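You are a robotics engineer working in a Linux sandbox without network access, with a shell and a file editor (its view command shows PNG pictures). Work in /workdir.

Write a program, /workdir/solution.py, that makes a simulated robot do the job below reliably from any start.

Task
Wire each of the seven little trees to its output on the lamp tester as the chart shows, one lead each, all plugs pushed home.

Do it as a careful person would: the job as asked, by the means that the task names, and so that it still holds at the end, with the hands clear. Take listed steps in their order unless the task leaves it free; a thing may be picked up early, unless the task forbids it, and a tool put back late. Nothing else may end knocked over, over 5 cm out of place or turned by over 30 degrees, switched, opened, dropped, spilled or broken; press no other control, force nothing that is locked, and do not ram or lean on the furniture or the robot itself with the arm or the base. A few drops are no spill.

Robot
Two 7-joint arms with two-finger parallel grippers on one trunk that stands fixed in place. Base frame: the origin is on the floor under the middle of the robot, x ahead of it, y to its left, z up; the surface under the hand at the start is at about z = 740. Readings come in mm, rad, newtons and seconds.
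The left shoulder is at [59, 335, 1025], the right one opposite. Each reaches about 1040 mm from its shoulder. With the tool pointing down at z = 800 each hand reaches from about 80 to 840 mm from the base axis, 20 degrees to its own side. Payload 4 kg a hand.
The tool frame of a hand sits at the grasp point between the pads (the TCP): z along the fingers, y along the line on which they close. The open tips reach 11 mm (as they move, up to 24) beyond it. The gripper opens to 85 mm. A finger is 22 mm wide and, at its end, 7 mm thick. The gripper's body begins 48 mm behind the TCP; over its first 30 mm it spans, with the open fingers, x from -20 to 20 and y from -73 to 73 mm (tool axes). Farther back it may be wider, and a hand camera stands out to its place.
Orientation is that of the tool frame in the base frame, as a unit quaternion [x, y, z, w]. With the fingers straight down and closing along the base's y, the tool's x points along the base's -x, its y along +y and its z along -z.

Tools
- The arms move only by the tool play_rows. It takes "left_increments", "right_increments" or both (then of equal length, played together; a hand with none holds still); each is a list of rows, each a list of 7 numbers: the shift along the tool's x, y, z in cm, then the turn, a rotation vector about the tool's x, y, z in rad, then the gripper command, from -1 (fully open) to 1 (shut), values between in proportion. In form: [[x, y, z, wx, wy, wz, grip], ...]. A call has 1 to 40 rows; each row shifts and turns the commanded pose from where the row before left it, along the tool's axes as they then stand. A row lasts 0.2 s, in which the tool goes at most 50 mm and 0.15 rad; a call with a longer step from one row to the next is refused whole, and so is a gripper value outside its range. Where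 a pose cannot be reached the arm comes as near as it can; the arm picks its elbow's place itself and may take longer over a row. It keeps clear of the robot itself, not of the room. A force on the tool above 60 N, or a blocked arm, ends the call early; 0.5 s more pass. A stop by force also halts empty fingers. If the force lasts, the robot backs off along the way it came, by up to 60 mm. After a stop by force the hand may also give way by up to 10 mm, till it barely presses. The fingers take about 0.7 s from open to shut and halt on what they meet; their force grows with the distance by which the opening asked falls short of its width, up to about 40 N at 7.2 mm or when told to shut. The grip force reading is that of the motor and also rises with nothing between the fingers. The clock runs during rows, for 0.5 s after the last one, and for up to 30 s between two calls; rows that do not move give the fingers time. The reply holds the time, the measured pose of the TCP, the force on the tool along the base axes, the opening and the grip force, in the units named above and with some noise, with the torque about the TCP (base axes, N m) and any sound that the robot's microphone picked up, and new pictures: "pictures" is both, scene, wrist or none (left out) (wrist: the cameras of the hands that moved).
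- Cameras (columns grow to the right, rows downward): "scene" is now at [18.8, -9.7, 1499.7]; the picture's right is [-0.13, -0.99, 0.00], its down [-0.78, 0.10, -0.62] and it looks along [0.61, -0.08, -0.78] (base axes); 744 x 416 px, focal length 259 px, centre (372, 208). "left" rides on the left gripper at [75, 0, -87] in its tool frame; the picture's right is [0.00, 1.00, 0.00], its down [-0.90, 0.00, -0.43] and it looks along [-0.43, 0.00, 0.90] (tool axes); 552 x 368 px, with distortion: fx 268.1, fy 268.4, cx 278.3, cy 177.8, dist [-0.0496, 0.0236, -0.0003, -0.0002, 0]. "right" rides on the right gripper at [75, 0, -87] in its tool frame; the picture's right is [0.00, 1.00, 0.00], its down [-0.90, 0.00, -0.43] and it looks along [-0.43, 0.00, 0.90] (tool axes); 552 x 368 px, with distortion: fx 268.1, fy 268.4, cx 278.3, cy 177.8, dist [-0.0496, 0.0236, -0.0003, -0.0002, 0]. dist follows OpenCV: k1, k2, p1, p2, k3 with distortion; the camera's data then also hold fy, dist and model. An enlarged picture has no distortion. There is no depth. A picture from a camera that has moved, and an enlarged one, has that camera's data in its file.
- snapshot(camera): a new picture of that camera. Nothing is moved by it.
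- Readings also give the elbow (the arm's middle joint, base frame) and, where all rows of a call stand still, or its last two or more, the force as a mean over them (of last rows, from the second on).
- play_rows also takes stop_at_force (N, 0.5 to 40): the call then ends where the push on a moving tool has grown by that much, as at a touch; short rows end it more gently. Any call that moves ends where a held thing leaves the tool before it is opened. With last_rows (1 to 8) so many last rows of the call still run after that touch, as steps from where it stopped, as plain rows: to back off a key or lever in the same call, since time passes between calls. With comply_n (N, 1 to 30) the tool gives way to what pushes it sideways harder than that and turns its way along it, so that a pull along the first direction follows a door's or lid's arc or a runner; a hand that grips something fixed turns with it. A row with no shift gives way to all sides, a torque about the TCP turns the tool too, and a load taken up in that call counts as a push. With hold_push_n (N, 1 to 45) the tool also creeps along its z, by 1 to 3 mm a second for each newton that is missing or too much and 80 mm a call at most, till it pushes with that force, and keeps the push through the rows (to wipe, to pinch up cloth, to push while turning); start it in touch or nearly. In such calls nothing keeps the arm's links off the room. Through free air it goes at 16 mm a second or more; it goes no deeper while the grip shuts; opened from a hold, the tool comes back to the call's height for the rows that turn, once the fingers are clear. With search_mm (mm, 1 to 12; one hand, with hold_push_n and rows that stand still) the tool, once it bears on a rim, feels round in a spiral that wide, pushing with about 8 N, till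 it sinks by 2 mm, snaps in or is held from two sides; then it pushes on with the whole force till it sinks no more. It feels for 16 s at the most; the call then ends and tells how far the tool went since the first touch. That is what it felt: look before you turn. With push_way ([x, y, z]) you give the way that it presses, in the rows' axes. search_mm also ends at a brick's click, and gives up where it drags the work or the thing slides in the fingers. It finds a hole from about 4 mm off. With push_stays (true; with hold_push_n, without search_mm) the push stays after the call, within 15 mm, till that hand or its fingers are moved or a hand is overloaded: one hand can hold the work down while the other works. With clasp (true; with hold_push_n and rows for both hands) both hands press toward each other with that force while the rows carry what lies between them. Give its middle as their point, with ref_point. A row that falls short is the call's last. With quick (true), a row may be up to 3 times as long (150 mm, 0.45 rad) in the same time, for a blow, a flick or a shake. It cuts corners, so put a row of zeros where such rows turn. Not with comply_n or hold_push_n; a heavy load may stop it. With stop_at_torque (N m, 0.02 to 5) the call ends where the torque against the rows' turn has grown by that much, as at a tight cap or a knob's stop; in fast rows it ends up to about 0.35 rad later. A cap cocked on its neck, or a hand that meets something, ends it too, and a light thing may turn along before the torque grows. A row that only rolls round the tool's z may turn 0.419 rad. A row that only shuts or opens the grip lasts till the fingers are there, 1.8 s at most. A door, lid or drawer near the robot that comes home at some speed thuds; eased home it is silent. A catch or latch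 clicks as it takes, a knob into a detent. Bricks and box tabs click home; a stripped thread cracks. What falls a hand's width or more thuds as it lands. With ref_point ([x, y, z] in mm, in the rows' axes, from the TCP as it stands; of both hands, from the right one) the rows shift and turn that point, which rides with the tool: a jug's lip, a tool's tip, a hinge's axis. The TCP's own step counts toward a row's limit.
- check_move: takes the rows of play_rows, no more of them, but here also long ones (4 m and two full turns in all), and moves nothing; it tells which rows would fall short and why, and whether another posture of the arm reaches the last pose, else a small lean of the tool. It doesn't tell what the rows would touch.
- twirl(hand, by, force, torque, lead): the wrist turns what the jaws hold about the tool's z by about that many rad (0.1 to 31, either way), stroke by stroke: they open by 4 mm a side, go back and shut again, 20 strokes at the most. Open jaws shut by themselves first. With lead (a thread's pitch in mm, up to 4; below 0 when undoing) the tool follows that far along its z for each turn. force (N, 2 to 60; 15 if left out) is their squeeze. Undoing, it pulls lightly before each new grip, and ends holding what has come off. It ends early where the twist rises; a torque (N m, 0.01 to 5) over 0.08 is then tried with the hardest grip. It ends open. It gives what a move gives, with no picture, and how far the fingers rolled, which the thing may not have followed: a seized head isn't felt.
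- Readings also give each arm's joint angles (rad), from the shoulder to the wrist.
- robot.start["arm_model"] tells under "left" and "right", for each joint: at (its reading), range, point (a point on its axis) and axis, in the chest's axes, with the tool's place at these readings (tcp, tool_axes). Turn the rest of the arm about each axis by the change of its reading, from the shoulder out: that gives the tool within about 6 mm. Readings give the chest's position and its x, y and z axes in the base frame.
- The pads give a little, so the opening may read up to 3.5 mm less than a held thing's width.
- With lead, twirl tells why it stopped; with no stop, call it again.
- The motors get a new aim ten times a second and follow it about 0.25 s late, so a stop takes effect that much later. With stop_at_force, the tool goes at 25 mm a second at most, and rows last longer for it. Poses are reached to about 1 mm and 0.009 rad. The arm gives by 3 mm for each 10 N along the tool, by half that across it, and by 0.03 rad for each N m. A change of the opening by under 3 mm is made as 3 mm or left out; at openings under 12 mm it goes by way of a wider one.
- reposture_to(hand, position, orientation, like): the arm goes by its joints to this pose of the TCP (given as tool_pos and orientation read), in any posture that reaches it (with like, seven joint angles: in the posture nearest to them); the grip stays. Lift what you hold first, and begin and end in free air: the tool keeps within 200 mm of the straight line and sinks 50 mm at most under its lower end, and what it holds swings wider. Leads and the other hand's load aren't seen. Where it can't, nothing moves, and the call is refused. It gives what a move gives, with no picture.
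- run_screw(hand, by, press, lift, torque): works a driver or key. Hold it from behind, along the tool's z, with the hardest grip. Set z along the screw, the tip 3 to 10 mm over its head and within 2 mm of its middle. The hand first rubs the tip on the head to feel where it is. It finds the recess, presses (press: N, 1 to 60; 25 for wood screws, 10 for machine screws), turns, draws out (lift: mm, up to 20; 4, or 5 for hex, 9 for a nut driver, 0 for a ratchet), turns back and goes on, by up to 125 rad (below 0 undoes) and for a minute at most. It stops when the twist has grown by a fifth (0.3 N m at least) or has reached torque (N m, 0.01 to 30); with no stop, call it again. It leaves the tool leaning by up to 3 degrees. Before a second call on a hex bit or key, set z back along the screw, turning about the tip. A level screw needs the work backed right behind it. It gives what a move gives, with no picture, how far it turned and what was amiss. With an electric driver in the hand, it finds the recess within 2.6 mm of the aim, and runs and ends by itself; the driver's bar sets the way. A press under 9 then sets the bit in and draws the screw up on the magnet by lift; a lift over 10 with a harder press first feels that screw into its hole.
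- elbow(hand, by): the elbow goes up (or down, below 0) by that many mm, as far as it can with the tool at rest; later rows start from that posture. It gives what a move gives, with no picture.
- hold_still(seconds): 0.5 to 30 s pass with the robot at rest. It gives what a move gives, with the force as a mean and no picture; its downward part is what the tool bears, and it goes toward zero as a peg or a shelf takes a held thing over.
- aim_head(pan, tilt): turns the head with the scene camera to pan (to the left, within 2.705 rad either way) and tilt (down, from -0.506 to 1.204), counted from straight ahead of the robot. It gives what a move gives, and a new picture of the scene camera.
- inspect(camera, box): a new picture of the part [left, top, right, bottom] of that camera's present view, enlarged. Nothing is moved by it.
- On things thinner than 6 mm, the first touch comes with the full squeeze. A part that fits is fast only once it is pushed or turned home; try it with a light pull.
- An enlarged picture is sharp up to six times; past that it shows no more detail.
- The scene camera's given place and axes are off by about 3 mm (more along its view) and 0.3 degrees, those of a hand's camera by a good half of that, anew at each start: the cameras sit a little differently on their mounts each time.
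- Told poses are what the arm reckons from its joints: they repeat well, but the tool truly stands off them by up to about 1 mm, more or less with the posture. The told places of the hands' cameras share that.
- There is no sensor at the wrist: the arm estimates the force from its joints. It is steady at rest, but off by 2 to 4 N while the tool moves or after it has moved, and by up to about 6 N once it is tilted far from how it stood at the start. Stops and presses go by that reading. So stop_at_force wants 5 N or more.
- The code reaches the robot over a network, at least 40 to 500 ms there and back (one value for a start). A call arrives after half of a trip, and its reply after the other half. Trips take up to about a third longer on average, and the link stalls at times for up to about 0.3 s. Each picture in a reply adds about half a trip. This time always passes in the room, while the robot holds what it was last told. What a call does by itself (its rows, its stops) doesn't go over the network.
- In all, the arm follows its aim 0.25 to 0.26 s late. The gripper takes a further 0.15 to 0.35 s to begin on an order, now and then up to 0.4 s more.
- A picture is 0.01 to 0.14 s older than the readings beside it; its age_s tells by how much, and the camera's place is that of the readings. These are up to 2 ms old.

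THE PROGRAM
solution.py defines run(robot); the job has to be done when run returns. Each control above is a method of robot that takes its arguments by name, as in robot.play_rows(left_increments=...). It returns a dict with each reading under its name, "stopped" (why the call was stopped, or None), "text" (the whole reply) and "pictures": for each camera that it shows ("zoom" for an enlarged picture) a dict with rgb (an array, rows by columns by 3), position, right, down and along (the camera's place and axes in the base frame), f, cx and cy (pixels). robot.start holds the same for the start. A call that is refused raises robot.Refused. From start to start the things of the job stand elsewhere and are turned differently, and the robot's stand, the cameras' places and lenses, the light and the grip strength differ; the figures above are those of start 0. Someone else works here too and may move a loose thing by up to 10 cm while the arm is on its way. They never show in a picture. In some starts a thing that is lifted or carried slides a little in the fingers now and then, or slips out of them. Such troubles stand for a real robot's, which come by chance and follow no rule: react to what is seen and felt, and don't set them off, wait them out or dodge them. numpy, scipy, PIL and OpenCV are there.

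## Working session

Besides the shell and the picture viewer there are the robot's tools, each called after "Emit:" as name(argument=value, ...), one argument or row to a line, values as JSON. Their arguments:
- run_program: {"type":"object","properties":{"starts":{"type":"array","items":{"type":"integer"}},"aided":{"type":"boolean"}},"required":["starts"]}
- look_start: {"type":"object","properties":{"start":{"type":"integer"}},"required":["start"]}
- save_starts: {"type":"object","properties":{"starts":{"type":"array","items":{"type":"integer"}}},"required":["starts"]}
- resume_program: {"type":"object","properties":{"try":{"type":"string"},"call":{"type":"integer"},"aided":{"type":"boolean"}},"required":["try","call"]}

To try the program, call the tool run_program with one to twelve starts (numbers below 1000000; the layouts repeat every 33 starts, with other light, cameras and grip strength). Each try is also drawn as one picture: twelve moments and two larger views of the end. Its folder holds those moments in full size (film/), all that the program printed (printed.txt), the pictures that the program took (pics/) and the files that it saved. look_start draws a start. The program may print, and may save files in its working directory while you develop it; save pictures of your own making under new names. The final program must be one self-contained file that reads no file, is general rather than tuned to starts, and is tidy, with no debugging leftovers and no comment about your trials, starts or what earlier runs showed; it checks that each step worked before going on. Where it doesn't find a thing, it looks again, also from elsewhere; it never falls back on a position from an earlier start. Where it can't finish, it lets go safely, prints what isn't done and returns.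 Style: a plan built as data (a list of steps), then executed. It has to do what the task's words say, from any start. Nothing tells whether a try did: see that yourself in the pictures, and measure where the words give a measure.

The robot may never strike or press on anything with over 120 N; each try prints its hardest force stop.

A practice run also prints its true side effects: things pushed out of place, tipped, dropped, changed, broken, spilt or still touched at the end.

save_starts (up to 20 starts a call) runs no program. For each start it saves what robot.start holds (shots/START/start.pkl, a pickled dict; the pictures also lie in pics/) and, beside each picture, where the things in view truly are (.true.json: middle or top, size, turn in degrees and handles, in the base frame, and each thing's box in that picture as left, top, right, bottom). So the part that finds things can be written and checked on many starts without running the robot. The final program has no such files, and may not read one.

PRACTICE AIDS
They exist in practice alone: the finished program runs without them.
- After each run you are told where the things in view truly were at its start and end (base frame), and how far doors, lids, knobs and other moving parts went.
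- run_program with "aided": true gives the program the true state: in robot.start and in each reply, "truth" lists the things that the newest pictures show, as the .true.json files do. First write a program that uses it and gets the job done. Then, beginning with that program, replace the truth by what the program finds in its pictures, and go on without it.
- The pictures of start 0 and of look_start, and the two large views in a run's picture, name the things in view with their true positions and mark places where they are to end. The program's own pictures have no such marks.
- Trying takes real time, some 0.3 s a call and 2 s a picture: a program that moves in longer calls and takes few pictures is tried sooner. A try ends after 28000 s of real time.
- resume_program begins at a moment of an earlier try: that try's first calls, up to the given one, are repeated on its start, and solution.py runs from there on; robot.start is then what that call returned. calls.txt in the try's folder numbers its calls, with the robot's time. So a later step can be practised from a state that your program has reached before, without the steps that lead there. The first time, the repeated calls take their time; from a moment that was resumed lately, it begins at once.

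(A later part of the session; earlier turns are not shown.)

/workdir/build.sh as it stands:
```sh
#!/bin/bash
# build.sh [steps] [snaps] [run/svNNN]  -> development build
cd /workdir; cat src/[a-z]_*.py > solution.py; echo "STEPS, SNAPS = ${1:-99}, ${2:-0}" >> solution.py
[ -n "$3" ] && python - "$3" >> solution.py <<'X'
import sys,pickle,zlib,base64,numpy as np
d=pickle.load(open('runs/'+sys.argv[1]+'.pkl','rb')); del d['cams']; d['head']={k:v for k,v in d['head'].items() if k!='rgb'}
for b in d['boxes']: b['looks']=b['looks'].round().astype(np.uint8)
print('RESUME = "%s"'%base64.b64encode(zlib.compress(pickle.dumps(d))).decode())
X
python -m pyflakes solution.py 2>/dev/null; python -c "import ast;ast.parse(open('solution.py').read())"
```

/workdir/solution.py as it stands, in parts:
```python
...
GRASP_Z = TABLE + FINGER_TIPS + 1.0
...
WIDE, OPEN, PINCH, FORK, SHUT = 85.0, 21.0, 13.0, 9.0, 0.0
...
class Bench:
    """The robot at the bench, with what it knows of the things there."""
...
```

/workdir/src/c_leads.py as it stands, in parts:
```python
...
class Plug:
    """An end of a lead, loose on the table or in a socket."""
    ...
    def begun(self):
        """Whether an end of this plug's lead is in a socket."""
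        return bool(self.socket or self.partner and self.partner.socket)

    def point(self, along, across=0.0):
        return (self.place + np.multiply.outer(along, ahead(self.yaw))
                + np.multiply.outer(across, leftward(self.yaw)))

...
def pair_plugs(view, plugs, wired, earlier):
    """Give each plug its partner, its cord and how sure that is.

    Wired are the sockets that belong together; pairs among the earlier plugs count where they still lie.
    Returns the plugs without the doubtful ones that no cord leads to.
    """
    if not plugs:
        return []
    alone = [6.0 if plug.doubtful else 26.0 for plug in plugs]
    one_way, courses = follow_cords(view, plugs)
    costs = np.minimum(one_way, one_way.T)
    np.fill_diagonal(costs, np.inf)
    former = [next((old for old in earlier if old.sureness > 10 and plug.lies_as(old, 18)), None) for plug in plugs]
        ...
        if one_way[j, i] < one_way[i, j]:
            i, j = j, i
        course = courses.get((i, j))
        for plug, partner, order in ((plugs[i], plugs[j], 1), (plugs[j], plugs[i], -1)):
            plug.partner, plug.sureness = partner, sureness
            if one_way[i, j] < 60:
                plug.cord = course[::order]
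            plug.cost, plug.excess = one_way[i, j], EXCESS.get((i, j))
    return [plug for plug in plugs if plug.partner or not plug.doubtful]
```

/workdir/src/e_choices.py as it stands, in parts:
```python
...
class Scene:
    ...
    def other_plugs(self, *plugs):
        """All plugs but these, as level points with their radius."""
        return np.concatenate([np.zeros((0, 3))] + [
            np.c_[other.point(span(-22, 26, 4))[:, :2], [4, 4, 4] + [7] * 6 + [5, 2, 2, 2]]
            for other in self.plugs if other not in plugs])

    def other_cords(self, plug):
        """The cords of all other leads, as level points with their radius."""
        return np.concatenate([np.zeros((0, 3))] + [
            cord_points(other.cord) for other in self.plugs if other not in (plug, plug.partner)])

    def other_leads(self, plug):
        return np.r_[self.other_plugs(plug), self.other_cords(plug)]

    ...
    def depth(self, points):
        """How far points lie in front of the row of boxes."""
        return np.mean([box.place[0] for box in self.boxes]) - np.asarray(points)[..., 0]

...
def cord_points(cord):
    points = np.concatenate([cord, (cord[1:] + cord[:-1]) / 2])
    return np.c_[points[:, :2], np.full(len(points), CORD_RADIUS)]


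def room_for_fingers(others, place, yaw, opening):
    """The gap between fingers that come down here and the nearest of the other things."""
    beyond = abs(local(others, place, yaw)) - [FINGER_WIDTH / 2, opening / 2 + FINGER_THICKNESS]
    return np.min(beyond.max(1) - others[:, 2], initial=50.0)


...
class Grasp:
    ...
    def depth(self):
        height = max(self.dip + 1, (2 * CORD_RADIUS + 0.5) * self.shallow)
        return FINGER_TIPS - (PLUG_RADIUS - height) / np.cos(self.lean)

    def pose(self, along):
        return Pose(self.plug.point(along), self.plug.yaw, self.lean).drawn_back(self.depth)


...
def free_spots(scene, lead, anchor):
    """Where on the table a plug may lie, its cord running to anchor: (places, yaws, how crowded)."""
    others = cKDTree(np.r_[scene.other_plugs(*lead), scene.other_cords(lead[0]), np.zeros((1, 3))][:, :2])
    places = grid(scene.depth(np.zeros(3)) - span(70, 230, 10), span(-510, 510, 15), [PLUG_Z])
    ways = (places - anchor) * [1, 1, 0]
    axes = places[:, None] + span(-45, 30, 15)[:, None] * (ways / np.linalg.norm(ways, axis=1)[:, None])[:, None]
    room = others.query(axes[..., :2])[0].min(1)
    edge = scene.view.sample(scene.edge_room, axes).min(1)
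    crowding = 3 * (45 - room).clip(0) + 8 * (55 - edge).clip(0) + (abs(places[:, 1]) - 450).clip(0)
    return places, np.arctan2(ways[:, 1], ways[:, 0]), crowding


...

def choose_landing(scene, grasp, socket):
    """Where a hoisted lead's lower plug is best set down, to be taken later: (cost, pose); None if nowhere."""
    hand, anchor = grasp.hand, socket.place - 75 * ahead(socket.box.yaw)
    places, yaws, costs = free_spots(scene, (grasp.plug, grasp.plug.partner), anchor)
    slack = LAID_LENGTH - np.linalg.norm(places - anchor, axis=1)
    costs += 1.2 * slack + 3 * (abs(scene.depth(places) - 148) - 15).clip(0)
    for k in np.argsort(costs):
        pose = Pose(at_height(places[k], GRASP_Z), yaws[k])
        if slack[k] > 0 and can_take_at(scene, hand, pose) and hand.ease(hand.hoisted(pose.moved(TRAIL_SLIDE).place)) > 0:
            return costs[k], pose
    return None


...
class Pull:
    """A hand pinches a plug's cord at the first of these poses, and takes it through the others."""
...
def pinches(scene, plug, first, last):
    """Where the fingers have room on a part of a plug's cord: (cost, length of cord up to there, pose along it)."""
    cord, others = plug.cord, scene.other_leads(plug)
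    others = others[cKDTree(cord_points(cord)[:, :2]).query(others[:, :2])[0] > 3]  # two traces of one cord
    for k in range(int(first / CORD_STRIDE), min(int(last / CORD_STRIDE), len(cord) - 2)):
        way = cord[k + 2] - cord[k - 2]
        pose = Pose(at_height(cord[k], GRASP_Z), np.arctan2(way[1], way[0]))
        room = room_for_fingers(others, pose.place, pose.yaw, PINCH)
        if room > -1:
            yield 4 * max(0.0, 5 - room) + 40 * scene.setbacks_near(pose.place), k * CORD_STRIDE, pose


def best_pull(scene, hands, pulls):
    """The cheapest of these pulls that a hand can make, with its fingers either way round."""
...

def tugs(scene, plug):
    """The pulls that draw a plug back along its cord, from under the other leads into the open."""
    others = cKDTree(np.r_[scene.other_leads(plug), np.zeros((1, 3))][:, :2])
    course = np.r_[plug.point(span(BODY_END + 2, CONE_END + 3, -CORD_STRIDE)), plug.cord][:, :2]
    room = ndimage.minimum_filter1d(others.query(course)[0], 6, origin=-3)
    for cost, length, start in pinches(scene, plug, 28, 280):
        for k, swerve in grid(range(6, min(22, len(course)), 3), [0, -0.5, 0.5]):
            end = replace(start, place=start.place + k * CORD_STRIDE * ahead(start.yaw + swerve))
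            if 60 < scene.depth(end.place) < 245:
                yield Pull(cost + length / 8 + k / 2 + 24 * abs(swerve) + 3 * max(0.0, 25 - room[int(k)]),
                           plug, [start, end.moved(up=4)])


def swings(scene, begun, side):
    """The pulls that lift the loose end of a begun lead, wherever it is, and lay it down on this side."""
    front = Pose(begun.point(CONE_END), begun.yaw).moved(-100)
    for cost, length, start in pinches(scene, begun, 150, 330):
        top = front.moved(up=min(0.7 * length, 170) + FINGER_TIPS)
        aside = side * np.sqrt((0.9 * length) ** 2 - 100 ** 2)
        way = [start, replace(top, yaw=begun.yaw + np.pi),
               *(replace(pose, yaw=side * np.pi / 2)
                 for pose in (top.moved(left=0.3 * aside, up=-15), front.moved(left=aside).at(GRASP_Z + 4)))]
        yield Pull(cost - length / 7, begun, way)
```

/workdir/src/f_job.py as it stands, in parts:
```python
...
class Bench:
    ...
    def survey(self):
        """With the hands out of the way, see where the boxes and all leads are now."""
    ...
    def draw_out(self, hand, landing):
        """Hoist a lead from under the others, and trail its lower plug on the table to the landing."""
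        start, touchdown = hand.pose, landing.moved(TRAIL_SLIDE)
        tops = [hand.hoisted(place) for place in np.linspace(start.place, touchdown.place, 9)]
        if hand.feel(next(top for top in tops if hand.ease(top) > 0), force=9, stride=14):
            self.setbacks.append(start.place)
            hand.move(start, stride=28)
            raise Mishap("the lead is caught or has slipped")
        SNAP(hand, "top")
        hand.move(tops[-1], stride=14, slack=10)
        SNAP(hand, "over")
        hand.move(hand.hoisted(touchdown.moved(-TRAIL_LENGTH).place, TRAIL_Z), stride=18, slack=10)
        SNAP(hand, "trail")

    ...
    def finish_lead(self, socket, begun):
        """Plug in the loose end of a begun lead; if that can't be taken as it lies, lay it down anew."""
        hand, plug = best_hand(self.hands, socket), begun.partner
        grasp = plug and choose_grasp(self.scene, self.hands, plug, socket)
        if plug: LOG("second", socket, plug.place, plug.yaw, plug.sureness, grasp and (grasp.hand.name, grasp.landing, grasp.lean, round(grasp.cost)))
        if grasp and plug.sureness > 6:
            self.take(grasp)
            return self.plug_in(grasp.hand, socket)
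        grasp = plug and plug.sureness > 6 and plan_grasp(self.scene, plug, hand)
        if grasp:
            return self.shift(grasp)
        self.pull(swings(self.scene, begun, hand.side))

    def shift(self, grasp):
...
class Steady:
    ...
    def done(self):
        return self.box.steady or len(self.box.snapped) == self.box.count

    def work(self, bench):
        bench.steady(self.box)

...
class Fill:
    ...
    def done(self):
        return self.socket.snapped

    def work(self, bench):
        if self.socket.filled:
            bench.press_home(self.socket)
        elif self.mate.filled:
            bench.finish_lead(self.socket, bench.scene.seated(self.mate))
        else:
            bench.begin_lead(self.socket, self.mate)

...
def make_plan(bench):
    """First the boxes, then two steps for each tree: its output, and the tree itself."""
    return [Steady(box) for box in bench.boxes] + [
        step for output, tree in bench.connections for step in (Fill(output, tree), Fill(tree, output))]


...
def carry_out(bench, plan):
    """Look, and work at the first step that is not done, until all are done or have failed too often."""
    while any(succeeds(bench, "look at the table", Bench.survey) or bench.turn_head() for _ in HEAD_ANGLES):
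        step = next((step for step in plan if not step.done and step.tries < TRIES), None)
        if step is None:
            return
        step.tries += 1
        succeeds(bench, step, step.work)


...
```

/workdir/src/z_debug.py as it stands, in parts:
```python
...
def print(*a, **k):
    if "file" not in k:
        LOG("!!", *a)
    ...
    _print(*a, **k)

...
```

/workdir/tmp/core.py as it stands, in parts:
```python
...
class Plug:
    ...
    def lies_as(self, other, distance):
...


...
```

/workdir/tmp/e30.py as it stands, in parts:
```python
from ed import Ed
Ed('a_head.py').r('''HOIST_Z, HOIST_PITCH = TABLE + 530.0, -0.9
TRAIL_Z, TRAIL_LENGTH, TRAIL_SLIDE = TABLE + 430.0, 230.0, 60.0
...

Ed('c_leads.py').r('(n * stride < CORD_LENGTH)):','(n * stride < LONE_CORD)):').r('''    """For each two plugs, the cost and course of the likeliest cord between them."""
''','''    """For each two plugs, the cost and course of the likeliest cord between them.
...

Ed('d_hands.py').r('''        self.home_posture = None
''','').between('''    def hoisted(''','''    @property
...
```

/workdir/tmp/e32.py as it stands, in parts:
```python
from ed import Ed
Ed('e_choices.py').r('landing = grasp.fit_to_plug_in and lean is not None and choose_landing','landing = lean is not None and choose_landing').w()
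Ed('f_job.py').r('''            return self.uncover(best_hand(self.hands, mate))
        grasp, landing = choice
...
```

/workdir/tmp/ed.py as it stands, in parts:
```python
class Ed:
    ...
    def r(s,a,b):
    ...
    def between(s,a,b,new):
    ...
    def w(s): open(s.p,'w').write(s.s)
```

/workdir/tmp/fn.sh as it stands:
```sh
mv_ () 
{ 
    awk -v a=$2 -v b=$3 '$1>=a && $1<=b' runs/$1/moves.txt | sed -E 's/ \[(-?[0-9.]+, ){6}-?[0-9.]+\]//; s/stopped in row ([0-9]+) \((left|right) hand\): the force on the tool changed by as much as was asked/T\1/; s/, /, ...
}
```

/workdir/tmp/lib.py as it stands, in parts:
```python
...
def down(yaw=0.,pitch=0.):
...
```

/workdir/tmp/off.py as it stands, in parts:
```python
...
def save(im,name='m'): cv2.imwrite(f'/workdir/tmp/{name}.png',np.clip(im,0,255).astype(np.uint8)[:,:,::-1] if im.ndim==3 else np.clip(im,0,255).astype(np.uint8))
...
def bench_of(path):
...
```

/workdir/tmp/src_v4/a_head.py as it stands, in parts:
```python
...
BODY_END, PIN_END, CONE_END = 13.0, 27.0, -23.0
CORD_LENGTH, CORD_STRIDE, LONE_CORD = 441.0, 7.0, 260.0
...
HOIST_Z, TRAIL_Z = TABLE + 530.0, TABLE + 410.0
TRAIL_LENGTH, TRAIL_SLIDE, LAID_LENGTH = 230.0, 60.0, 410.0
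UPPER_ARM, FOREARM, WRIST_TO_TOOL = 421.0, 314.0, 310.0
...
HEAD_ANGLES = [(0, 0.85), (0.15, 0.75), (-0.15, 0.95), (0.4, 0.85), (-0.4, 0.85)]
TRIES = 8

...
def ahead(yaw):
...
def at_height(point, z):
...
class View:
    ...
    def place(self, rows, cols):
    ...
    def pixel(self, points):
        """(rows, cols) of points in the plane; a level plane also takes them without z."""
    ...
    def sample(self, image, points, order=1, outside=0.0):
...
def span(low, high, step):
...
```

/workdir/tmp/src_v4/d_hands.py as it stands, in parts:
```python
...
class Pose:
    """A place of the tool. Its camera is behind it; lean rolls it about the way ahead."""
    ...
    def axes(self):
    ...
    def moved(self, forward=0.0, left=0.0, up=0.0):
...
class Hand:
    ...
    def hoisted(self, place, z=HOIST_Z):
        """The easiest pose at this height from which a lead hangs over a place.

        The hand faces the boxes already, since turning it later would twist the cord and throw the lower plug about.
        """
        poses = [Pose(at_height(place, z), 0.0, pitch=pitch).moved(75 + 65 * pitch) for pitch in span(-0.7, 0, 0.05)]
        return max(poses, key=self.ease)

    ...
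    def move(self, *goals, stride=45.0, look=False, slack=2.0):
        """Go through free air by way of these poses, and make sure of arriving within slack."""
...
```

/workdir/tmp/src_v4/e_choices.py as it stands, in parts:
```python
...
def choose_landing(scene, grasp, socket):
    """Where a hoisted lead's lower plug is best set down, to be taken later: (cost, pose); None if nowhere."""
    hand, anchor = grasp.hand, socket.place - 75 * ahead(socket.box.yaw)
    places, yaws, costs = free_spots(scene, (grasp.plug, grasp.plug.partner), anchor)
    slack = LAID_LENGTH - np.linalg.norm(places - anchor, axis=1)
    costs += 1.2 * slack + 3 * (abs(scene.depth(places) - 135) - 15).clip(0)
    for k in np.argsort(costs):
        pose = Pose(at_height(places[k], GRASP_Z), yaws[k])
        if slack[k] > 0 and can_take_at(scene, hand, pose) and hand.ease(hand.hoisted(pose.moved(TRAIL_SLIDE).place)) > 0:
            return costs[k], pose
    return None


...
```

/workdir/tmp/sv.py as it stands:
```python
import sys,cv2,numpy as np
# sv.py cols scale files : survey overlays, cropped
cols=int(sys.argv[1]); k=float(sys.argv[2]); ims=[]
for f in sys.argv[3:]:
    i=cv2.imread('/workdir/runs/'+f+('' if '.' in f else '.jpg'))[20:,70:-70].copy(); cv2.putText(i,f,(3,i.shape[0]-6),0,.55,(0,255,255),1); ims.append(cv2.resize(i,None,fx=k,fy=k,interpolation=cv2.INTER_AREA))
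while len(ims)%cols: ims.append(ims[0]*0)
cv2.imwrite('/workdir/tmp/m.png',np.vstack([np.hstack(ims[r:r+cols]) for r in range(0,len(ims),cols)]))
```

View /workdir/tmp/m.png

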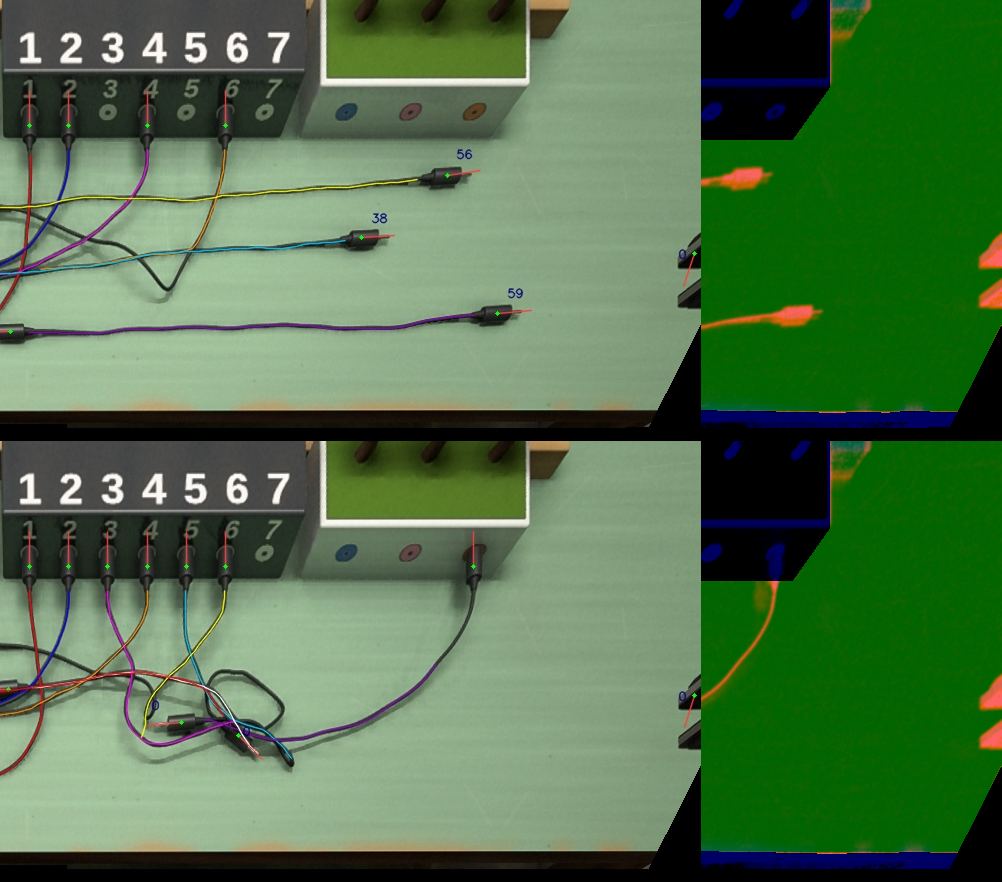

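```bash
cd /workdir/tmp; python - <<'E'
from ed import Ed
Ed('a_head.py').r("TRAIL_LENGTH, TRAIL_SLIDE, LAID_LENGTH = 230.0, 60.0, 410.0","TRAIL_LENGTH, TRAIL_SLIDE, TRAIL_ROLL, LAID_LENGTH = 230.0, 75.0, 25.0, 355.0").r("TRIES = 8","TRIES, ROUNDS = 4, 3").w()
Ed('c_leads.py').r('''    Returns the plugs without the doubtful ones that no cord leads to.''','''    Returns the plugs without those lone ones that are doubtful or have no cord.''').r('''    return [plug for plug in plugs if plug.partner or not plug.doubtful]''','''    return [plug for plug in plugs if plug.socket or plug.partner or len(plug.cord) > 6 and not plug.doubtful]''').w()
Ed('d_hands.py').r('''        The hand faces the boxes already, since turning it later would twist the cord and throw the lower plug about.
        """
        poses = [Pose(at_height(place, z), 0.0, pitch=pitch).moved(75 + 65 * pitch) for pitch in span(-0.7, 0, 0.05)]
''','''        The hand faces the boxes as nearly as its wrist allows, since turning it later twists the cord.
        """
        x, y, _ = place - self.shoulder
        yaw = self.side * max(0.0, np.arctan2(self.side * y, x) - 0.2)
        poses = [Pose(at_height(place, z), yaw, pitch=pitch).moved(75 + 65 * pitch) for pitch in span(-0.7, 0, 0.05)]
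''').w()
e=Ed('e_choices.py')
e.r('''    others = cKDTree(np.r_[scene.other_plugs(*lead), scene.other_cords(lead[0]), np.zeros((1, 3))][:, :2])
''','')
e.r('''    room = others.query(axes[..., :2])[0].min(1)
    edge = scene.view.sample(scene.edge_room, axes).min(1)
    crowding = 3 * (45 - room).clip(0) + 8 * (55 - edge).clip(0) + (abs(places[:, 1]) - 450).clip(0)
    return places, np.arctan2(ways[:, 1], ways[:, 0]), crowding
''','''    crowding = (4 * (60 - distances(axes, scene.other_plugs(*lead)).min(1)).clip(0)
                + 2 * (35 - distances(axes, scene.other_cords(lead[0])).min(1)).clip(0)
                + 8 * (55 - scene.view.sample(scene.edge_room, axes).min(1)).clip(0))
    return places, np.arctan2(ways[:, 1], ways[:, 0]), crowding + (abs(places[:, 1]) - 450).clip(0)
''')
e.r('''def room_for_fingers(''','''def distances(points, others):
    """How far each point is from the nearest of the others, seen from above."""
    return cKDTree(others[:, :2]).query(points[..., :2])[0]


def room_for_fingers(''')
e.r('''def choose_landing(''','''def touchdown(landing):
    """Where a hanging plug starts down from, to slide and roll to this landing as its cord is laid."""
    return replace(landing, place=landing.moved(TRAIL_SLIDE).place - TRAIL_ROLL * ahead(0))


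def choose_landing(''')
e.r("abs(scene.depth(places) - 148) - 15","abs(scene.depth(places) - 135) - 15")
e.r("hand.hoisted(pose.moved(TRAIL_SLIDE).place)","hand.hoisted(touchdown(pose).place)")
e.r("    others = others[cKDTree(cord_points(cord)[:, :2]).query(others[:, :2])[0] > 3]","    others = others[distances(others, cord_points(cord)) > 3]")
e.between('def tugs(','def swings(','''def tugs(scene, plug):
    """The pulls that draw a plug back along its cord into the open, away from other leads and from the boxes."""
    others, body = scene.other_leads(plug), plug.point(span(PIN_END, CONE_END, -CORD_STRIDE))
    for cost, length, start in pinches(scene, plug, 28, 280):
        for swerve in span(-1, 1, 0.5):
            ends = [replace(start, yaw=start.yaw + swerve).moved(k * CORD_STRIDE, up=8) for k in range(30)]
            track = np.r_[body, plug.cord[:int(length / CORD_STRIDE)], [end.place for end in ends]]
            room = np.minimum(distances(track, others), scene.view.sample(scene.edge_room, track) - 35)
            for k in range(6, 22, 3):
                if 60 < scene.depth(ends[k].place) < 245:
                    crowding = 3 * max(0.0, 25 - room[k:k + len(body)].min())
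                    yield Pull(cost + length / 8 + k / 2 + 24 * abs(swerve) + crowding, plug, [start, ends[k]])


def loose_end(begun):
    """A stand-in for a begun lead's unseen plug, at the end of as much of its cord as is known."""
    way = begun.cord[-1] - begun.cord[-3:][0]
    yaw = np.arctan2(way[1], way[0])
    return Plug(begun.cord[-1] - CONE_END * ahead(yaw), yaw, partner=begun, cord=begun.cord[::-1])


''')
e.r('''    """The pulls that lift the loose end of a begun lead, wherever it is, and lay it down on this side."""''','''    """The pulls that fetch up a begun lead's plug from over the table's edge, and lay its cord to this side."""''')
e.w()
f=Ed('f_job.py')
f.r('''        start, touchdown = hand.pose, landing.moved(TRAIL_SLIDE)
        tops = [hand.hoisted(place) for place in np.linspace(start.place, touchdown.place, 9)]
''','''        start, down = hand.pose, touchdown(landing)
        tops = [hand.hoisted(place) for place in np.linspace(start.place, down.place, 9)]
''')
f.r('''        hand.move(tops[-1], stride=14, slack=10)''','''        hand.move(tops[-1], stride=8, slack=40)''')
f.r('''hand.move(hand.hoisted(touchdown.moved(-TRAIL_LENGTH).place, TRAIL_Z), stride=18, slack=10)''','''hand.move(hand.hoisted(down.moved(-TRAIL_LENGTH).place, TRAIL_Z), stride=11, slack=40)''')
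f.r('''        self.pull(swings(self.scene, begun, hand.side))
''','''        if not plug and self.scene.depth(begun.cord[-1]) > 230:
            return self.pull(swings(self.scene, begun, hand.side))
        self.pull(tugs(self.scene, plug or loose_end(begun)))
''')
f.r('''    """Look, and work at the first step that is not done, until all are done or have failed too often."""''','''    """Look, and work at the first step that is not done. One that fails too often waits for the next round."""''')
f.r('''        step = next((step for step in plan if not step.done and step.tries < TRIES), None)
        if step is None:
            return
''','''        step = min((step for step in plan if not step.done), key=lambda step: step.tries // TRIES, default=None)
        if step is None or step.tries == TRIES * ROUNDS:
            return
''')
f.w()
E
python - <<'E'
import sys; sys.path.insert(0,'/workdir/tmp')
from off import *
ims=[]
for f in ('030_start1026/sv248','030_start660019/sv256','030_start33014/sv061','019_start9/sv152','019_start18/sv158','019_start12/sv366'):
    b=bench_of(f+'.pkl'); s=b.survey()
    im=cv2.imread('/workdir/runs/'+f+'.jpg')[:,:,::-1].copy()
    def pull(pulls):
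        t=time.time(); p=best_pull(s,b.hands,pulls); print(f,p.hand.name,round(p.cost),[(q.place.round().tolist(),round(float(q.yaw),1)) for q in p.way],'%.1fs'%(time.time()-t))
        px=[tuple(int(v) for v in s.view.pixel(q.place[:2])[::-1]) for q in p.way]
        for a,c in zip(px,px[1:]): cv2.arrowedLine(im,a,c,(255,255,255),2)
    b.pull=pull; b.take=b.shift=lambda g:print(f,'take/shift',g.plug.place); b.plug_in=b.draw_out=lambda *a:None
    plan=make_plan(b); step=next(st for st in plan if not st.done and isinstance(st,Fill))
    try: step.work(b)
    except Mishap as m: print(f,m)
    ims.append(cv2.resize(im[20:,70:-70],None,fx=.7,fy=.7,interpolation=cv2.INTER_AREA))
save(np.vstack([np.hstack(ims[i:i+2]) for i in (0,2,4)]))
E
```

```text
second socket 1 of the short trough [ 655.3  -407.85  747.  ] -1.2823302723290806 40.13419253831708 None
030_start1026/sv248 right 122 [([606.0, -263.0, 765.0], 5.0), ([569.0, -121.0, 773.0], 5.0)] 0.3s
second socket 1 of the short trough [ 700.7 -490.2  747. ] -1.3089969389957472 21.455703508736583 None
030_start660019/sv256 right 131 [([651.0, -330.0, 765.0], 5.0), ([614.0, -188.0, 773.0], 5.0)] 0.1s
second socket 4 of the long trough [609.   308.55 747.  ] 1.7659290479273793 9.050165753166041 ('left', -10.0, -0.2, 70)
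030_start33014/sv061 take/shift [609.   308.55 747.  ]
019_start9/sv152 right -35 [([393.0, 36.0, 765.0], 6.2), ([515.0, 3.0, 964.0], 6.3), ([515.0, 62.0, 949.0], 4.7), ([515.0, 200.0, 769.0], 4.7)] 0.0s
first socket 1 of the tester right [ 475.55 -251.95  747.  ] -1.415663605662414 -10.0 0 0.0 to [ 516.79 -255.    765.  ] -1.7276685892720114
019_start18/sv158 take/shift [ 475.55 -251.95  747.  ]
first socket 7 of the tester left [414.7  169.65 747.  ] 1.4374629934615637 -10.0 0 40.0 to [401.71 195.   765.  ] 1.7910455625641293
019_start12/sv366 take/shift [414.7  169.65 747.  ]
```

View /workdir/tmp/m.png

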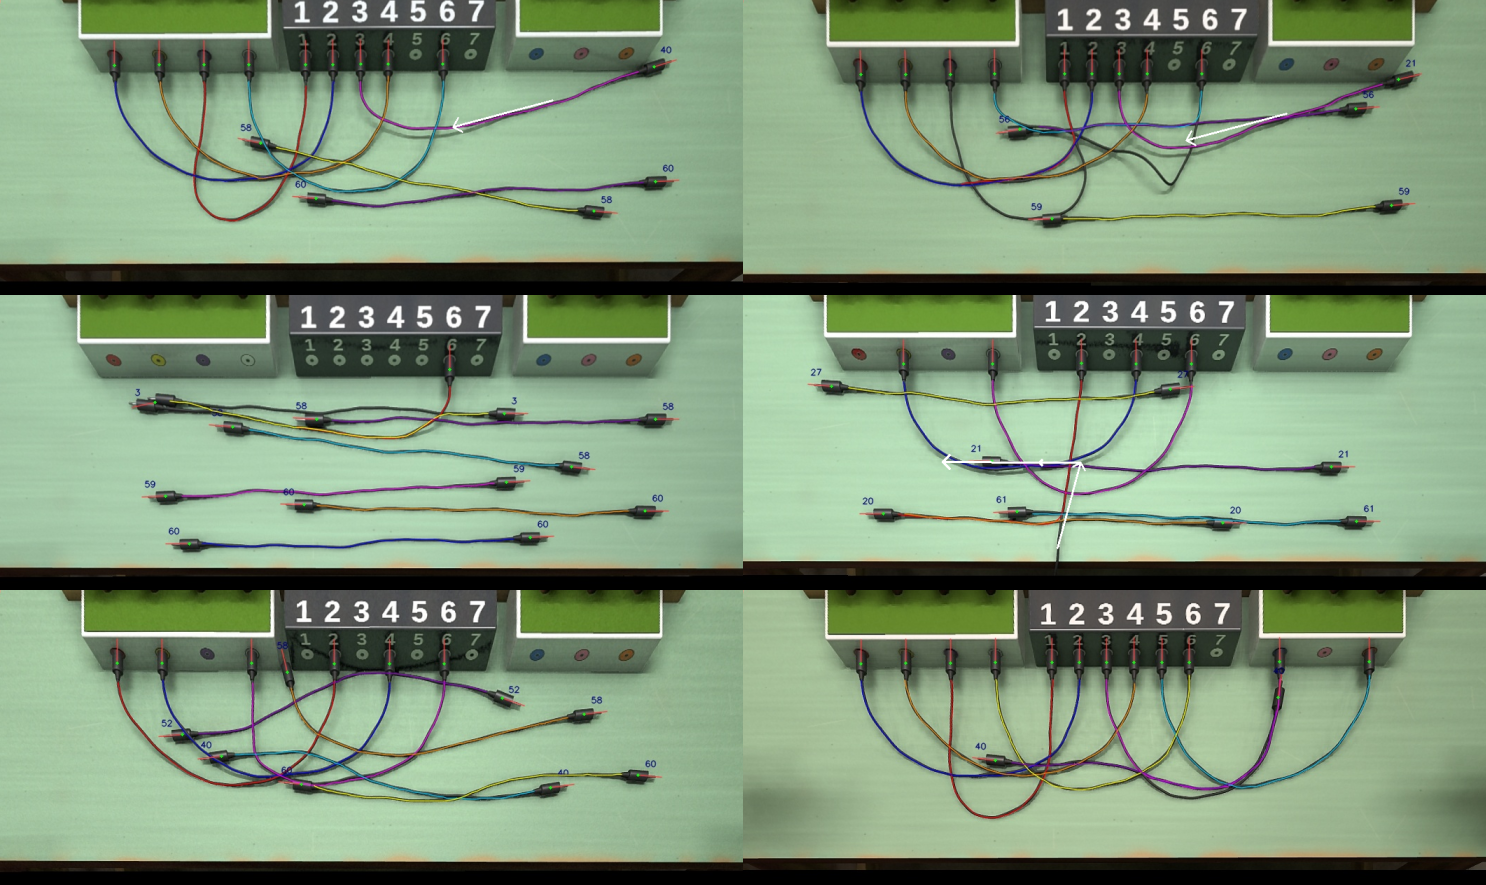

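```bash
cd /workdir/tmp; python - <<'E'
from ed import Ed
e=Ed('e_choices.py')
e.between('def tugs(','def loose_end(','''def trailing(plug, leader, length):
    """Where a plug lies once its cord is held at leader, that far from it."""
    way = at_height(plug.place - leader, 0)
    return Plug(plug.place - way * max(0.0, 1 - length / np.linalg.norm(way)), np.arctan2(way[1], way[0]))


def tugs(scene, plug):
    """The pulls that draw a plug by its cord into the open, away from other leads and from the boxes."""
    others = scene.other_leads(plug)
    for cost, length, start in pinches(scene, plug, 28, 250):
        for swerve in span(-1, 1, 0.5):
            drawn = plug
            for travel in span(20, 160, 20):
                end = replace(start, yaw=start.yaw + swerve).moved(travel, up=8)
                drawn = trailing(drawn, end.place, length - CONE_END)
                if not drawn.lies_as(plug, 40) and 60 < scene.depth(end.place) < 245:
                    body = drawn.point(span(CONE_END, PIN_END, 10))
                    room = min(distances(body, others).min(), scene.view.sample(scene.edge_room, body).min() - 35)
                    yield Pull(cost + length / 8 + travel / 14 + 16 * abs(swerve) + 3 * max(0.0, 25 - room),
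                               plug, [start, end])


''')
e.w()
E
cat > t21.py <<'E'
from off import *
ims=[]
for f in sys.argv[1:]:
    b=bench_of(f+'.pkl'); s=b.survey()
    im=cv2.imread('/workdir/runs/'+f+'.jpg')[:,:,::-1].copy()
    def pull(pulls):
        t=time.time(); p=best_pull(s,b.hands,pulls); print(f,p.hand.name,round(p.cost),[(q.place.round().tolist(),round(float(q.yaw),1)) for q in p.way],'%.1fs'%(time.time()-t))
        px=[tuple(int(v) for v in s.view.pixel(q.place[:2])[::-1]) for q in p.way]
        for a,c in zip(px,px[1:]): cv2.arrowedLine(im,a,c,(255,255,255),2)
    core.choose_grasp=core.plan_grasp=core.choose_lead=lambda *a:None
    b.pull=pull; core.LOG=lambda *a:None
    plan=make_plan(b); step=next(st for st in plan if not st.done and isinstance(st,Fill))
    try: step.work(b)
    except Mishap as m: print(f,m)
    ims.append(cv2.resize(im[20:,70:-70],None,fx=.7,fy=.7,interpolation=cv2.INTER_AREA))
save(np.vstack([np.hstack(ims[i:i+2]) for i in range(0,len(ims),2)]))
E
python t21.py 030_start1026/sv248 030_start660019/sv256 030_start33014/sv061 030_start1026/sv261 019_start18/sv158 019_start12/sv366
```

```text
030_start1026/sv248 right 68 [([606.0, -263.0, 765.0], 5.0), ([454.0, -214.0, 773.0], 6.0)] 0.4s
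030_start660019/sv256 right 91 [([651.0, -330.0, 765.0], 5.0), ([541.0, -214.0, 773.0], 5.5)] 0.1s
030_start33014/sv061 left 37 [([601.0, 224.0, 765.0], 1.2), ([484.0, 198.0, 773.0], 0.2)] 0.1s
030_start1026/sv261 right 55 [([544.0, -155.0, 765.0], 5.1), ([481.0, -106.0, 773.0], 5.6)] 0.2s
019_start18/sv158 left 25 [([466.0, 18.0, 765.0], 1.5), ([408.0, -63.0, 773.0], 1.0)] 0.4s
019_start12/sv366 right 26 [([421.0, -213.0, 765.0], 5.7), ([366.0, -106.0, 773.0], 5.2)] 0.3s
```

View /workdir/tmp/m.png

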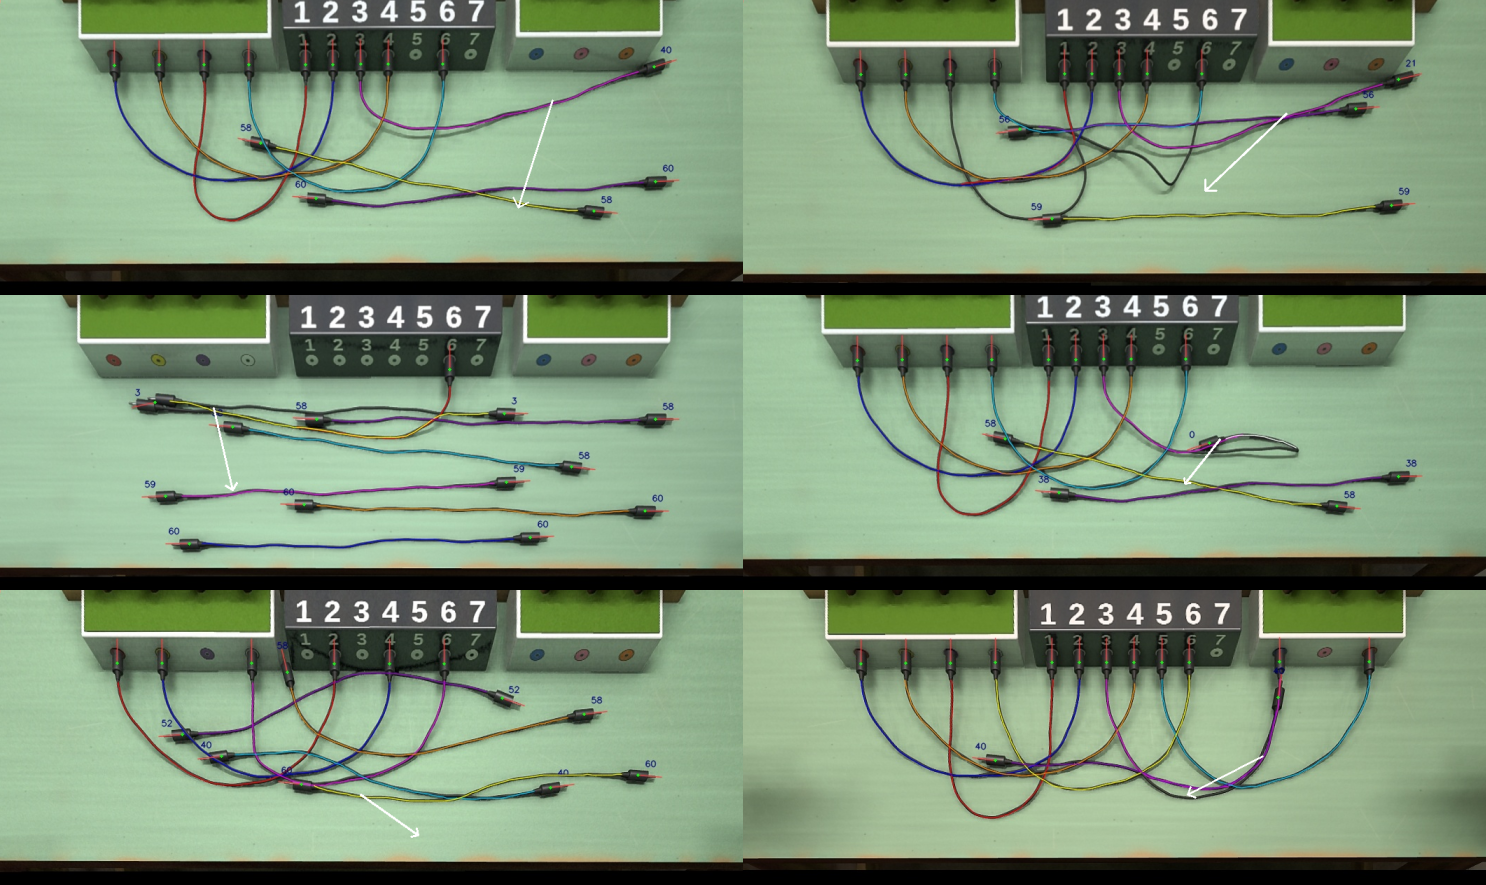

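```bash
cd /workdir/tmp; python - <<'E'
from ed import Ed
e=Ed('e_choices.py')
e.r('''    others = others[distances(others, cord_points(cord)) > 3]  # two traces of one cord
''','''    apart = others[distances(others, cord_points(cord)) > 3]  # the rest may be traces of this same cord
''').r('''        room = room_for_fingers(others, pose.place, pose.yaw, PINCH)
        if room > -1:
''','''        if room_for_fingers(apart, pose.place, pose.yaw, PINCH) > -1:
            room = room_for_fingers(others, pose.place, pose.yaw, PINCH)
''').w()
E
python t21.py 030_start1026/sv248 030_start660019/sv256; cd ..; ./build.sh 13 0 030_start1026/sv224; cat >> solution.py <<'E'
_dr = Bench.draw_out
Bench.draw_out = lambda self, hand, landing: _dr(self, hand, Pose(at_height([self.boxes[0].place[0] - 8, landing.place[1]], GRASP_Z), -1.45))
E
```

```text
030_start1026/sv248 right 68 [([606.0, -263.0, 765.0], 5.0), ([454.0, -214.0, 773.0], 6.0)] 0.3s
030_start660019/sv256 right 101 [([622.0, -251.0, 765.0], 5.1), ([500.0, -147.0, 773.0], 5.6)] 0.1s
```

Emit:
resume_program(
  try="runs/030_start1026",
  call=224,
)

```text
start 1026: the program ran to its end; ended at 693 s after 59 calls; force stops 0; side effects: none; picture: runs/032_start1026/film.png
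truly, at the start (base frame, mm): test lead middle [423.0, 131.0, 743.0]; lead plug middle [415.0, 375.0, 747.0], turned -178.0 degrees; lead plug middle [434.0, -113.0, 747.0], turned 3.0 degrees; test lead middle [468.0, -165.0, 743.0]; lead plug middle [465.0, 77.0, 747.0], turned 176.0 degrees; lead plug middle [487.0, -408.0, 747.0], turned 2.0 degrees; test lead middle [440.0, 57.0, 743.0]; lead plug middle [458.0, 300.0, 747.0], turned -4.0 degrees; lead plug middle [418.0, -186.0, 747.0], turned 175.0 degrees; test lead middle [483.0, -84.0, 744.0]; lead plug middle [546.0, 152.0, 747.0], turned 166.0 degrees; lead plug middle [438.0, -322.0, 747.0], turned -1.0 degrees; test lead middle [510.0, 40.0, 742.0]; lead plug middle [531.0, 283.0, 747.0], turned 174.0 degrees; lead plug middle [488.0, -203.0, 747.0], turned -5.0 degrees; test lead middle [569.0, -60.0, 743.0]
truly, at the end (base frame, mm): test lead middle [513.0, 177.0, 753.0]; lead plug middle [637.0, 89.0, 770.0], turned 89.0 degrees; lead plug middle [637.0, 229.0, 770.0], turned 91.0 degrees; test lead middle [470.0, -165.0, 743.0]; lead plug middle [463.0, 78.0, 747.0], turned 174.0 degrees; lead plug middle [485.0, -408.0, 747.0], turned 2.0 degrees; test lead middle [521.0, -107.0, 753.0]; lead plug middle [637.0, -230.0, 770.0], turned -87.0 degrees; lead plug middle [637.0, 12.0, 770.0], turned -93.0 degrees; test lead middle [487.0, -76.0, 742.0]; lead plug middle [544.0, 161.0, 747.0], turned 157.0 degrees; lead plug middle [435.0, -315.0, 747.0], turned 115.0 degrees; test lead middle [526.0, 31.0, 751.0]; lead plug middle [637.0, -101.0, 770.0], turned 84.0 degrees; lead plug middle [637.0, 167.0, 770.0], turned 91.0 degrees; test lead middle [533.0, 199.0, 752.0]
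#59 All seven trees are wired.
```

```bash
cd /workdir; cut -c1-200 runs/032_start1026/log.txt; cd tmp; python sv.py 2 0.7 $(cd ../runs; ls 032_start1026/sv*.jpg)
```

```text
#0 0s plan [6, 4, 2, 1, 3, 5, 7]
#2 0s survey 14 ([651.5, -26.9], 0.2) ([651.5, 258.6], 0.3) ([653.3, -295.2], -0.0) rings 0.23
#2 0s first socket 3 of the tester right [ 425.95 -155.25  747.  ] -1.57 -10.0 0 0.0 to [ 532.1 -315.   765. ] -1.71
#3 553s hover [-0.5 -1.2] -0.02 False
#5 556s touch 0.2 False
#14 601s rings [0.67 0.  ] [-2.    0.49  0.  ]
#16 607s push True [6.64 0.13] -0.1 lean 0.0 cam 0.75
#21 617s press True [20.8   0.72] [-24.9, -6.7, 8.1]
#27 625s survey 14 ([652.5, -26.9], 0.2) ([651.5, 258.6], 0.3) ([653.3, -295.2], -0.0) rings 0.24
#27 625s second socket 1 of the short trough [ 641.45 -381.25  747.  ] -1.26 40.65 None
#27 625s pull right ([605.0, -292.0, 765.0], np.float64(5.3)) ([517.0, -158.0, 773.0], np.float64(5.3))
#32 637s pinch 2.4 [ 600.2 -290.5  765.4] 0.56
#38 650s survey 14 ([652.5, -26.9], 0.2) ([651.5, 258.6], 0.3) ([653.3, -295.2], -0.0) rings 0.25
#38 650s second socket 1 of the short trough [ 572.7 -241.9  747. ] -0.93 23.06 ('right', -10.0, 0, 0)
#39 655s hover [-0.38  0.52] -0.03 False
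#41 658s touch 0.3 False
#46 668s rings [0.56 0.  ] [-2.5   2.25  0.  ]
#48 674s push True [6.18 0.08] 0.2 lean 0.0 cam 1.0
#53 684s press True [21.2   0.16] [-25.0, -1.7, 7.8]
#59 692s survey 14 ([652.5, -26.9], 0.2) ([651.5, 258.6], 0.3) ([653.3, -295.2], -0.0) rings 0.23
#59 692s !! All seven trees are wired.
```

View /workdir/tmp/m.png

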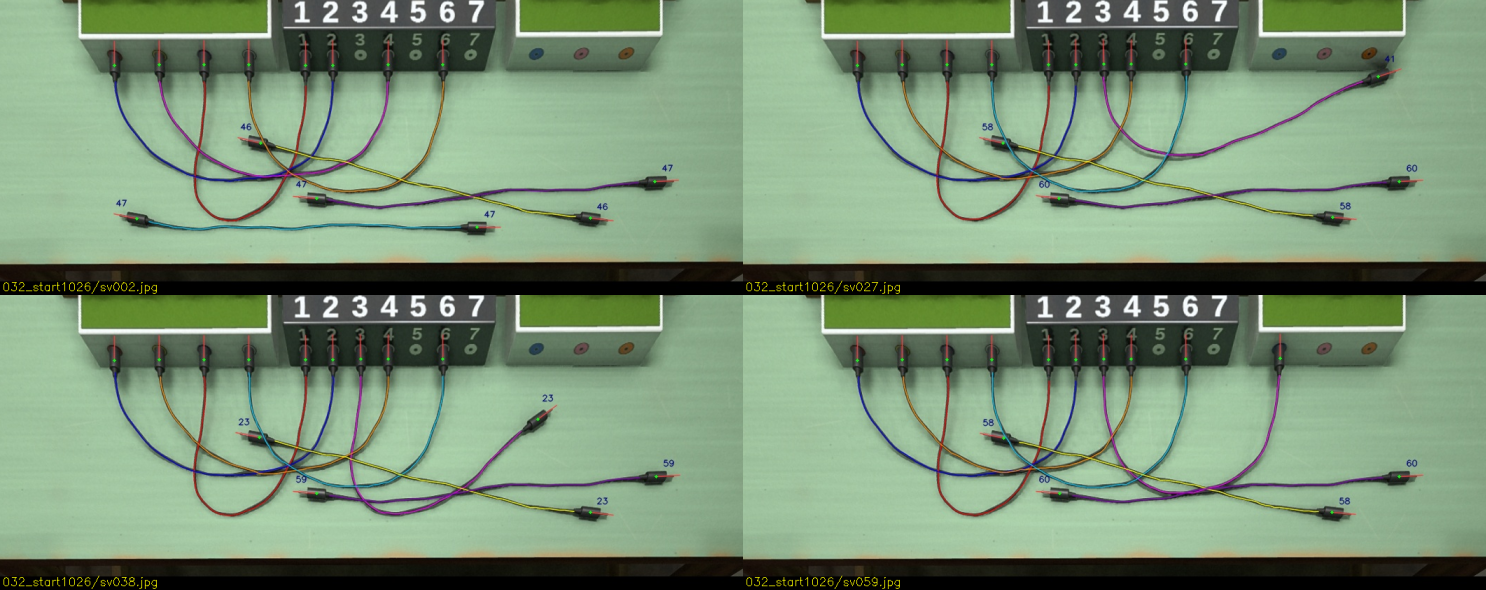

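```bash
cd /workdir; source tmp/fn.sh; grep -E "^#(27[0-9]|29[0-9]|30[0-4]) .*(push|rings \[|press)" runs/030_start675/log.txt | cut -c1-200; mv_ 030_start675 274 277 330; mv_ 030_start675 297 305 200;  grep -E "^#3[23][0-9] .*(push|rings \[|press)" runs/030_start33014/log.txt | cut -c1-200; echo; python - <<'E'
import re,glob,numpy as np,collections
nums=lambda s:[float(v) for v in re.findall(r'-?\d+\.?\d*(?:e-?\d+)?',s)]
D=collections.defaultdict(list)
for d in glob.glob('/workdir/runs/028_*')+glob.glob('/workdir/runs/030_*'):
    for l in open(d+'/log.txt'):
        m=re.match(r'#(\d+) (\d+)s (\S+) ?(.*)',l)
        if not m: continue
        n,t,k,r=m.groups()
        if k in('first','second'): key=r.split()[1]+r.split()[4][0]
        if k=='push':
            v=nums(r.split('[')[1]); D[key].append(v[:4]+['True' in r])
for k in sorted(D):
    A=np.array(D[k],float); print(k,len(A),'snap %.2f'%A[:,4].mean(),'side %.1f sd %.1f max %.1f'%(A[:,1].mean(),A[:,1].std(),abs(A[:,1]).max()),'z %.1f sd %.1f'%(A[:,2].mean(),A[:,2].std()),'lean',np.round([A[:,3].min(),A[:,3].max()],2))
E
```

```text
#273 724s rings [0.61 0.  ] [4.   0.51 0.  ]
#275 744s push False [-7.39  2.7 ] 0.5 lean 0.0 cam 0.12
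#277 748s !! push a plug home into socket 5 of the tester: the pin did not find socket 5 of the tester
#296 813s rings [0.6 0. ] [3.5  0.49 0.  ]
#298 825s push False [-2.99 -3.1 ] 2.3 lean 0.0 cam 0.25
#303 834s press False [ 9.8  -0.36] [-40.1, -7.8, 8.1]
#304 836s press2 True [15.01 -2.14] [-39.7, -6.0, 7.5]
274 726.9 r 7 [614.7,-75.5,788.2] [0.6,0.8,0.0] 13.6 
275 744.5 r 10 [624.9,-72.3,788.5] [-10.8,-2.4,8.6] 14.0  the right tool went since the first touch: [4.7,2.3,0.2]
276 746.5 r 6 [599.1,-73.5,784.6] [-0.3,0.4,-0.9] 13.6 
277 747.9 r 3 [594.8,-71.9,788.0] [-1.4,-0.7,-2.1] 13.6 
297 815.4 r 6 [611.8,-71.7,788.1] [-0.2,-1.3,-0.1] 13.6 
298 824.6 r 10 [626.8,-74.9,790.3] [-0.1,0.4,-0.5] 13.6 stopped in row 10 (right hand): it sank and bears again,or is held from two sides the right tool went since the first touch: [7.8,-3.3,1.5]
299 826.0 r 2 [626.9,-74.9,790.3] [0.4,-0.4,0.0] 21.2 
300 827.8 r 5 [598.2,-71.3,787.9] [0.9,-0.5,-0.9] 21.2 
301 829.4 r 2 [598.2,-71.5,787.7] [0.7,-1.5,-0.9] 8.8 
302 831.4 r 15 [605.9,-73.0,787.0] [-0.1,-1.9,0.9] 8.8 T6
303 834.2 r 10 [608.0,-71.7,786.7] [-40.1,-7.8,8.1] 9.6 
304 836.2 r 6 [613.2,-73.5,787.4] [-39.7,-6.0,7.5] 9.6  heard: snap
305 838.5 r 3 [612.9,-68.6,786.6] [-31.4,-6.1,5.1] 19.2 
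#326 834s rings [0.67 0.01] [-0.  -0.5  0. ]
#328 854s push False [-2.2  -2.73] -0.6 lean 0.0 cam -1.62
#334 864s press False [15.    0.59] [-41.9, -7.5, 7.9]
#335 867s press2 True [19.5  -0.18] [-4.5, -2.4, 1.1]

1l 19 snap 1.00 side 0.0 sd 0.4 max 0.8 z 0.0 sd 0.3 lean [-0. -0.]
1s 16 snap 1.00 side 0.2 sd 0.3 max 0.7 z 0.1 sd 0.6 lean [0. 0.]
1t 18 snap 1.00 side -0.2 sd 0.9 max 3.4 z 0.3 sd 0.5 lean [-0.15 -0.  ]
2l 19 snap 1.00 side 0.1 sd 0.6 max 1.9 z 0.1 sd 0.3 lean [-0.   0.6]
2s 16 snap 1.00 side 0.2 sd 0.3 max 0.5 z 0.2 sd 0.7 lean [0. 0.]
2t 19 snap 1.00 side -0.1 sd 1.2 max 3.2 z 0.3 sd 0.5 lean [-0.25 -0.  ]
3l 19 snap 1.00 side -0.3 sd 1.0 max 4.2 z 0.0 sd 0.4 lean [-0. -0.]
3s 18 snap 1.00 side 0.2 sd 0.3 max 0.7 z 0.3 sd 0.6 lean [0. 0.]
3t 19 snap 0.95 side 0.7 sd 0.8 max 3.0 z 0.4 sd 0.7 lean [0.   0.15]
4l 18 snap 1.00 side -0.2 sd 0.4 max 1.0 z -0.3 sd 0.8 lean [-0.   0.4]
4t 19 snap 1.00 side -0.5 sd 0.5 max 1.5 z 0.1 sd 0.7 lean [-0.5 -0. ]
5t 19 snap 0.84 side 0.2 sd 1.2 max 3.1 z 0.5 sd 0.8 lean [0. 0.]
6t 19 snap 1.00 side -0.6 sd 0.4 max 1.2 z 0.4 sd 0.5 lean [-0.55  0.  ]
7t 16 snap 0.94 side 0.2 sd 0.6 max 1.7 z 0.2 sd 0.4 lean [0. 0.]
```

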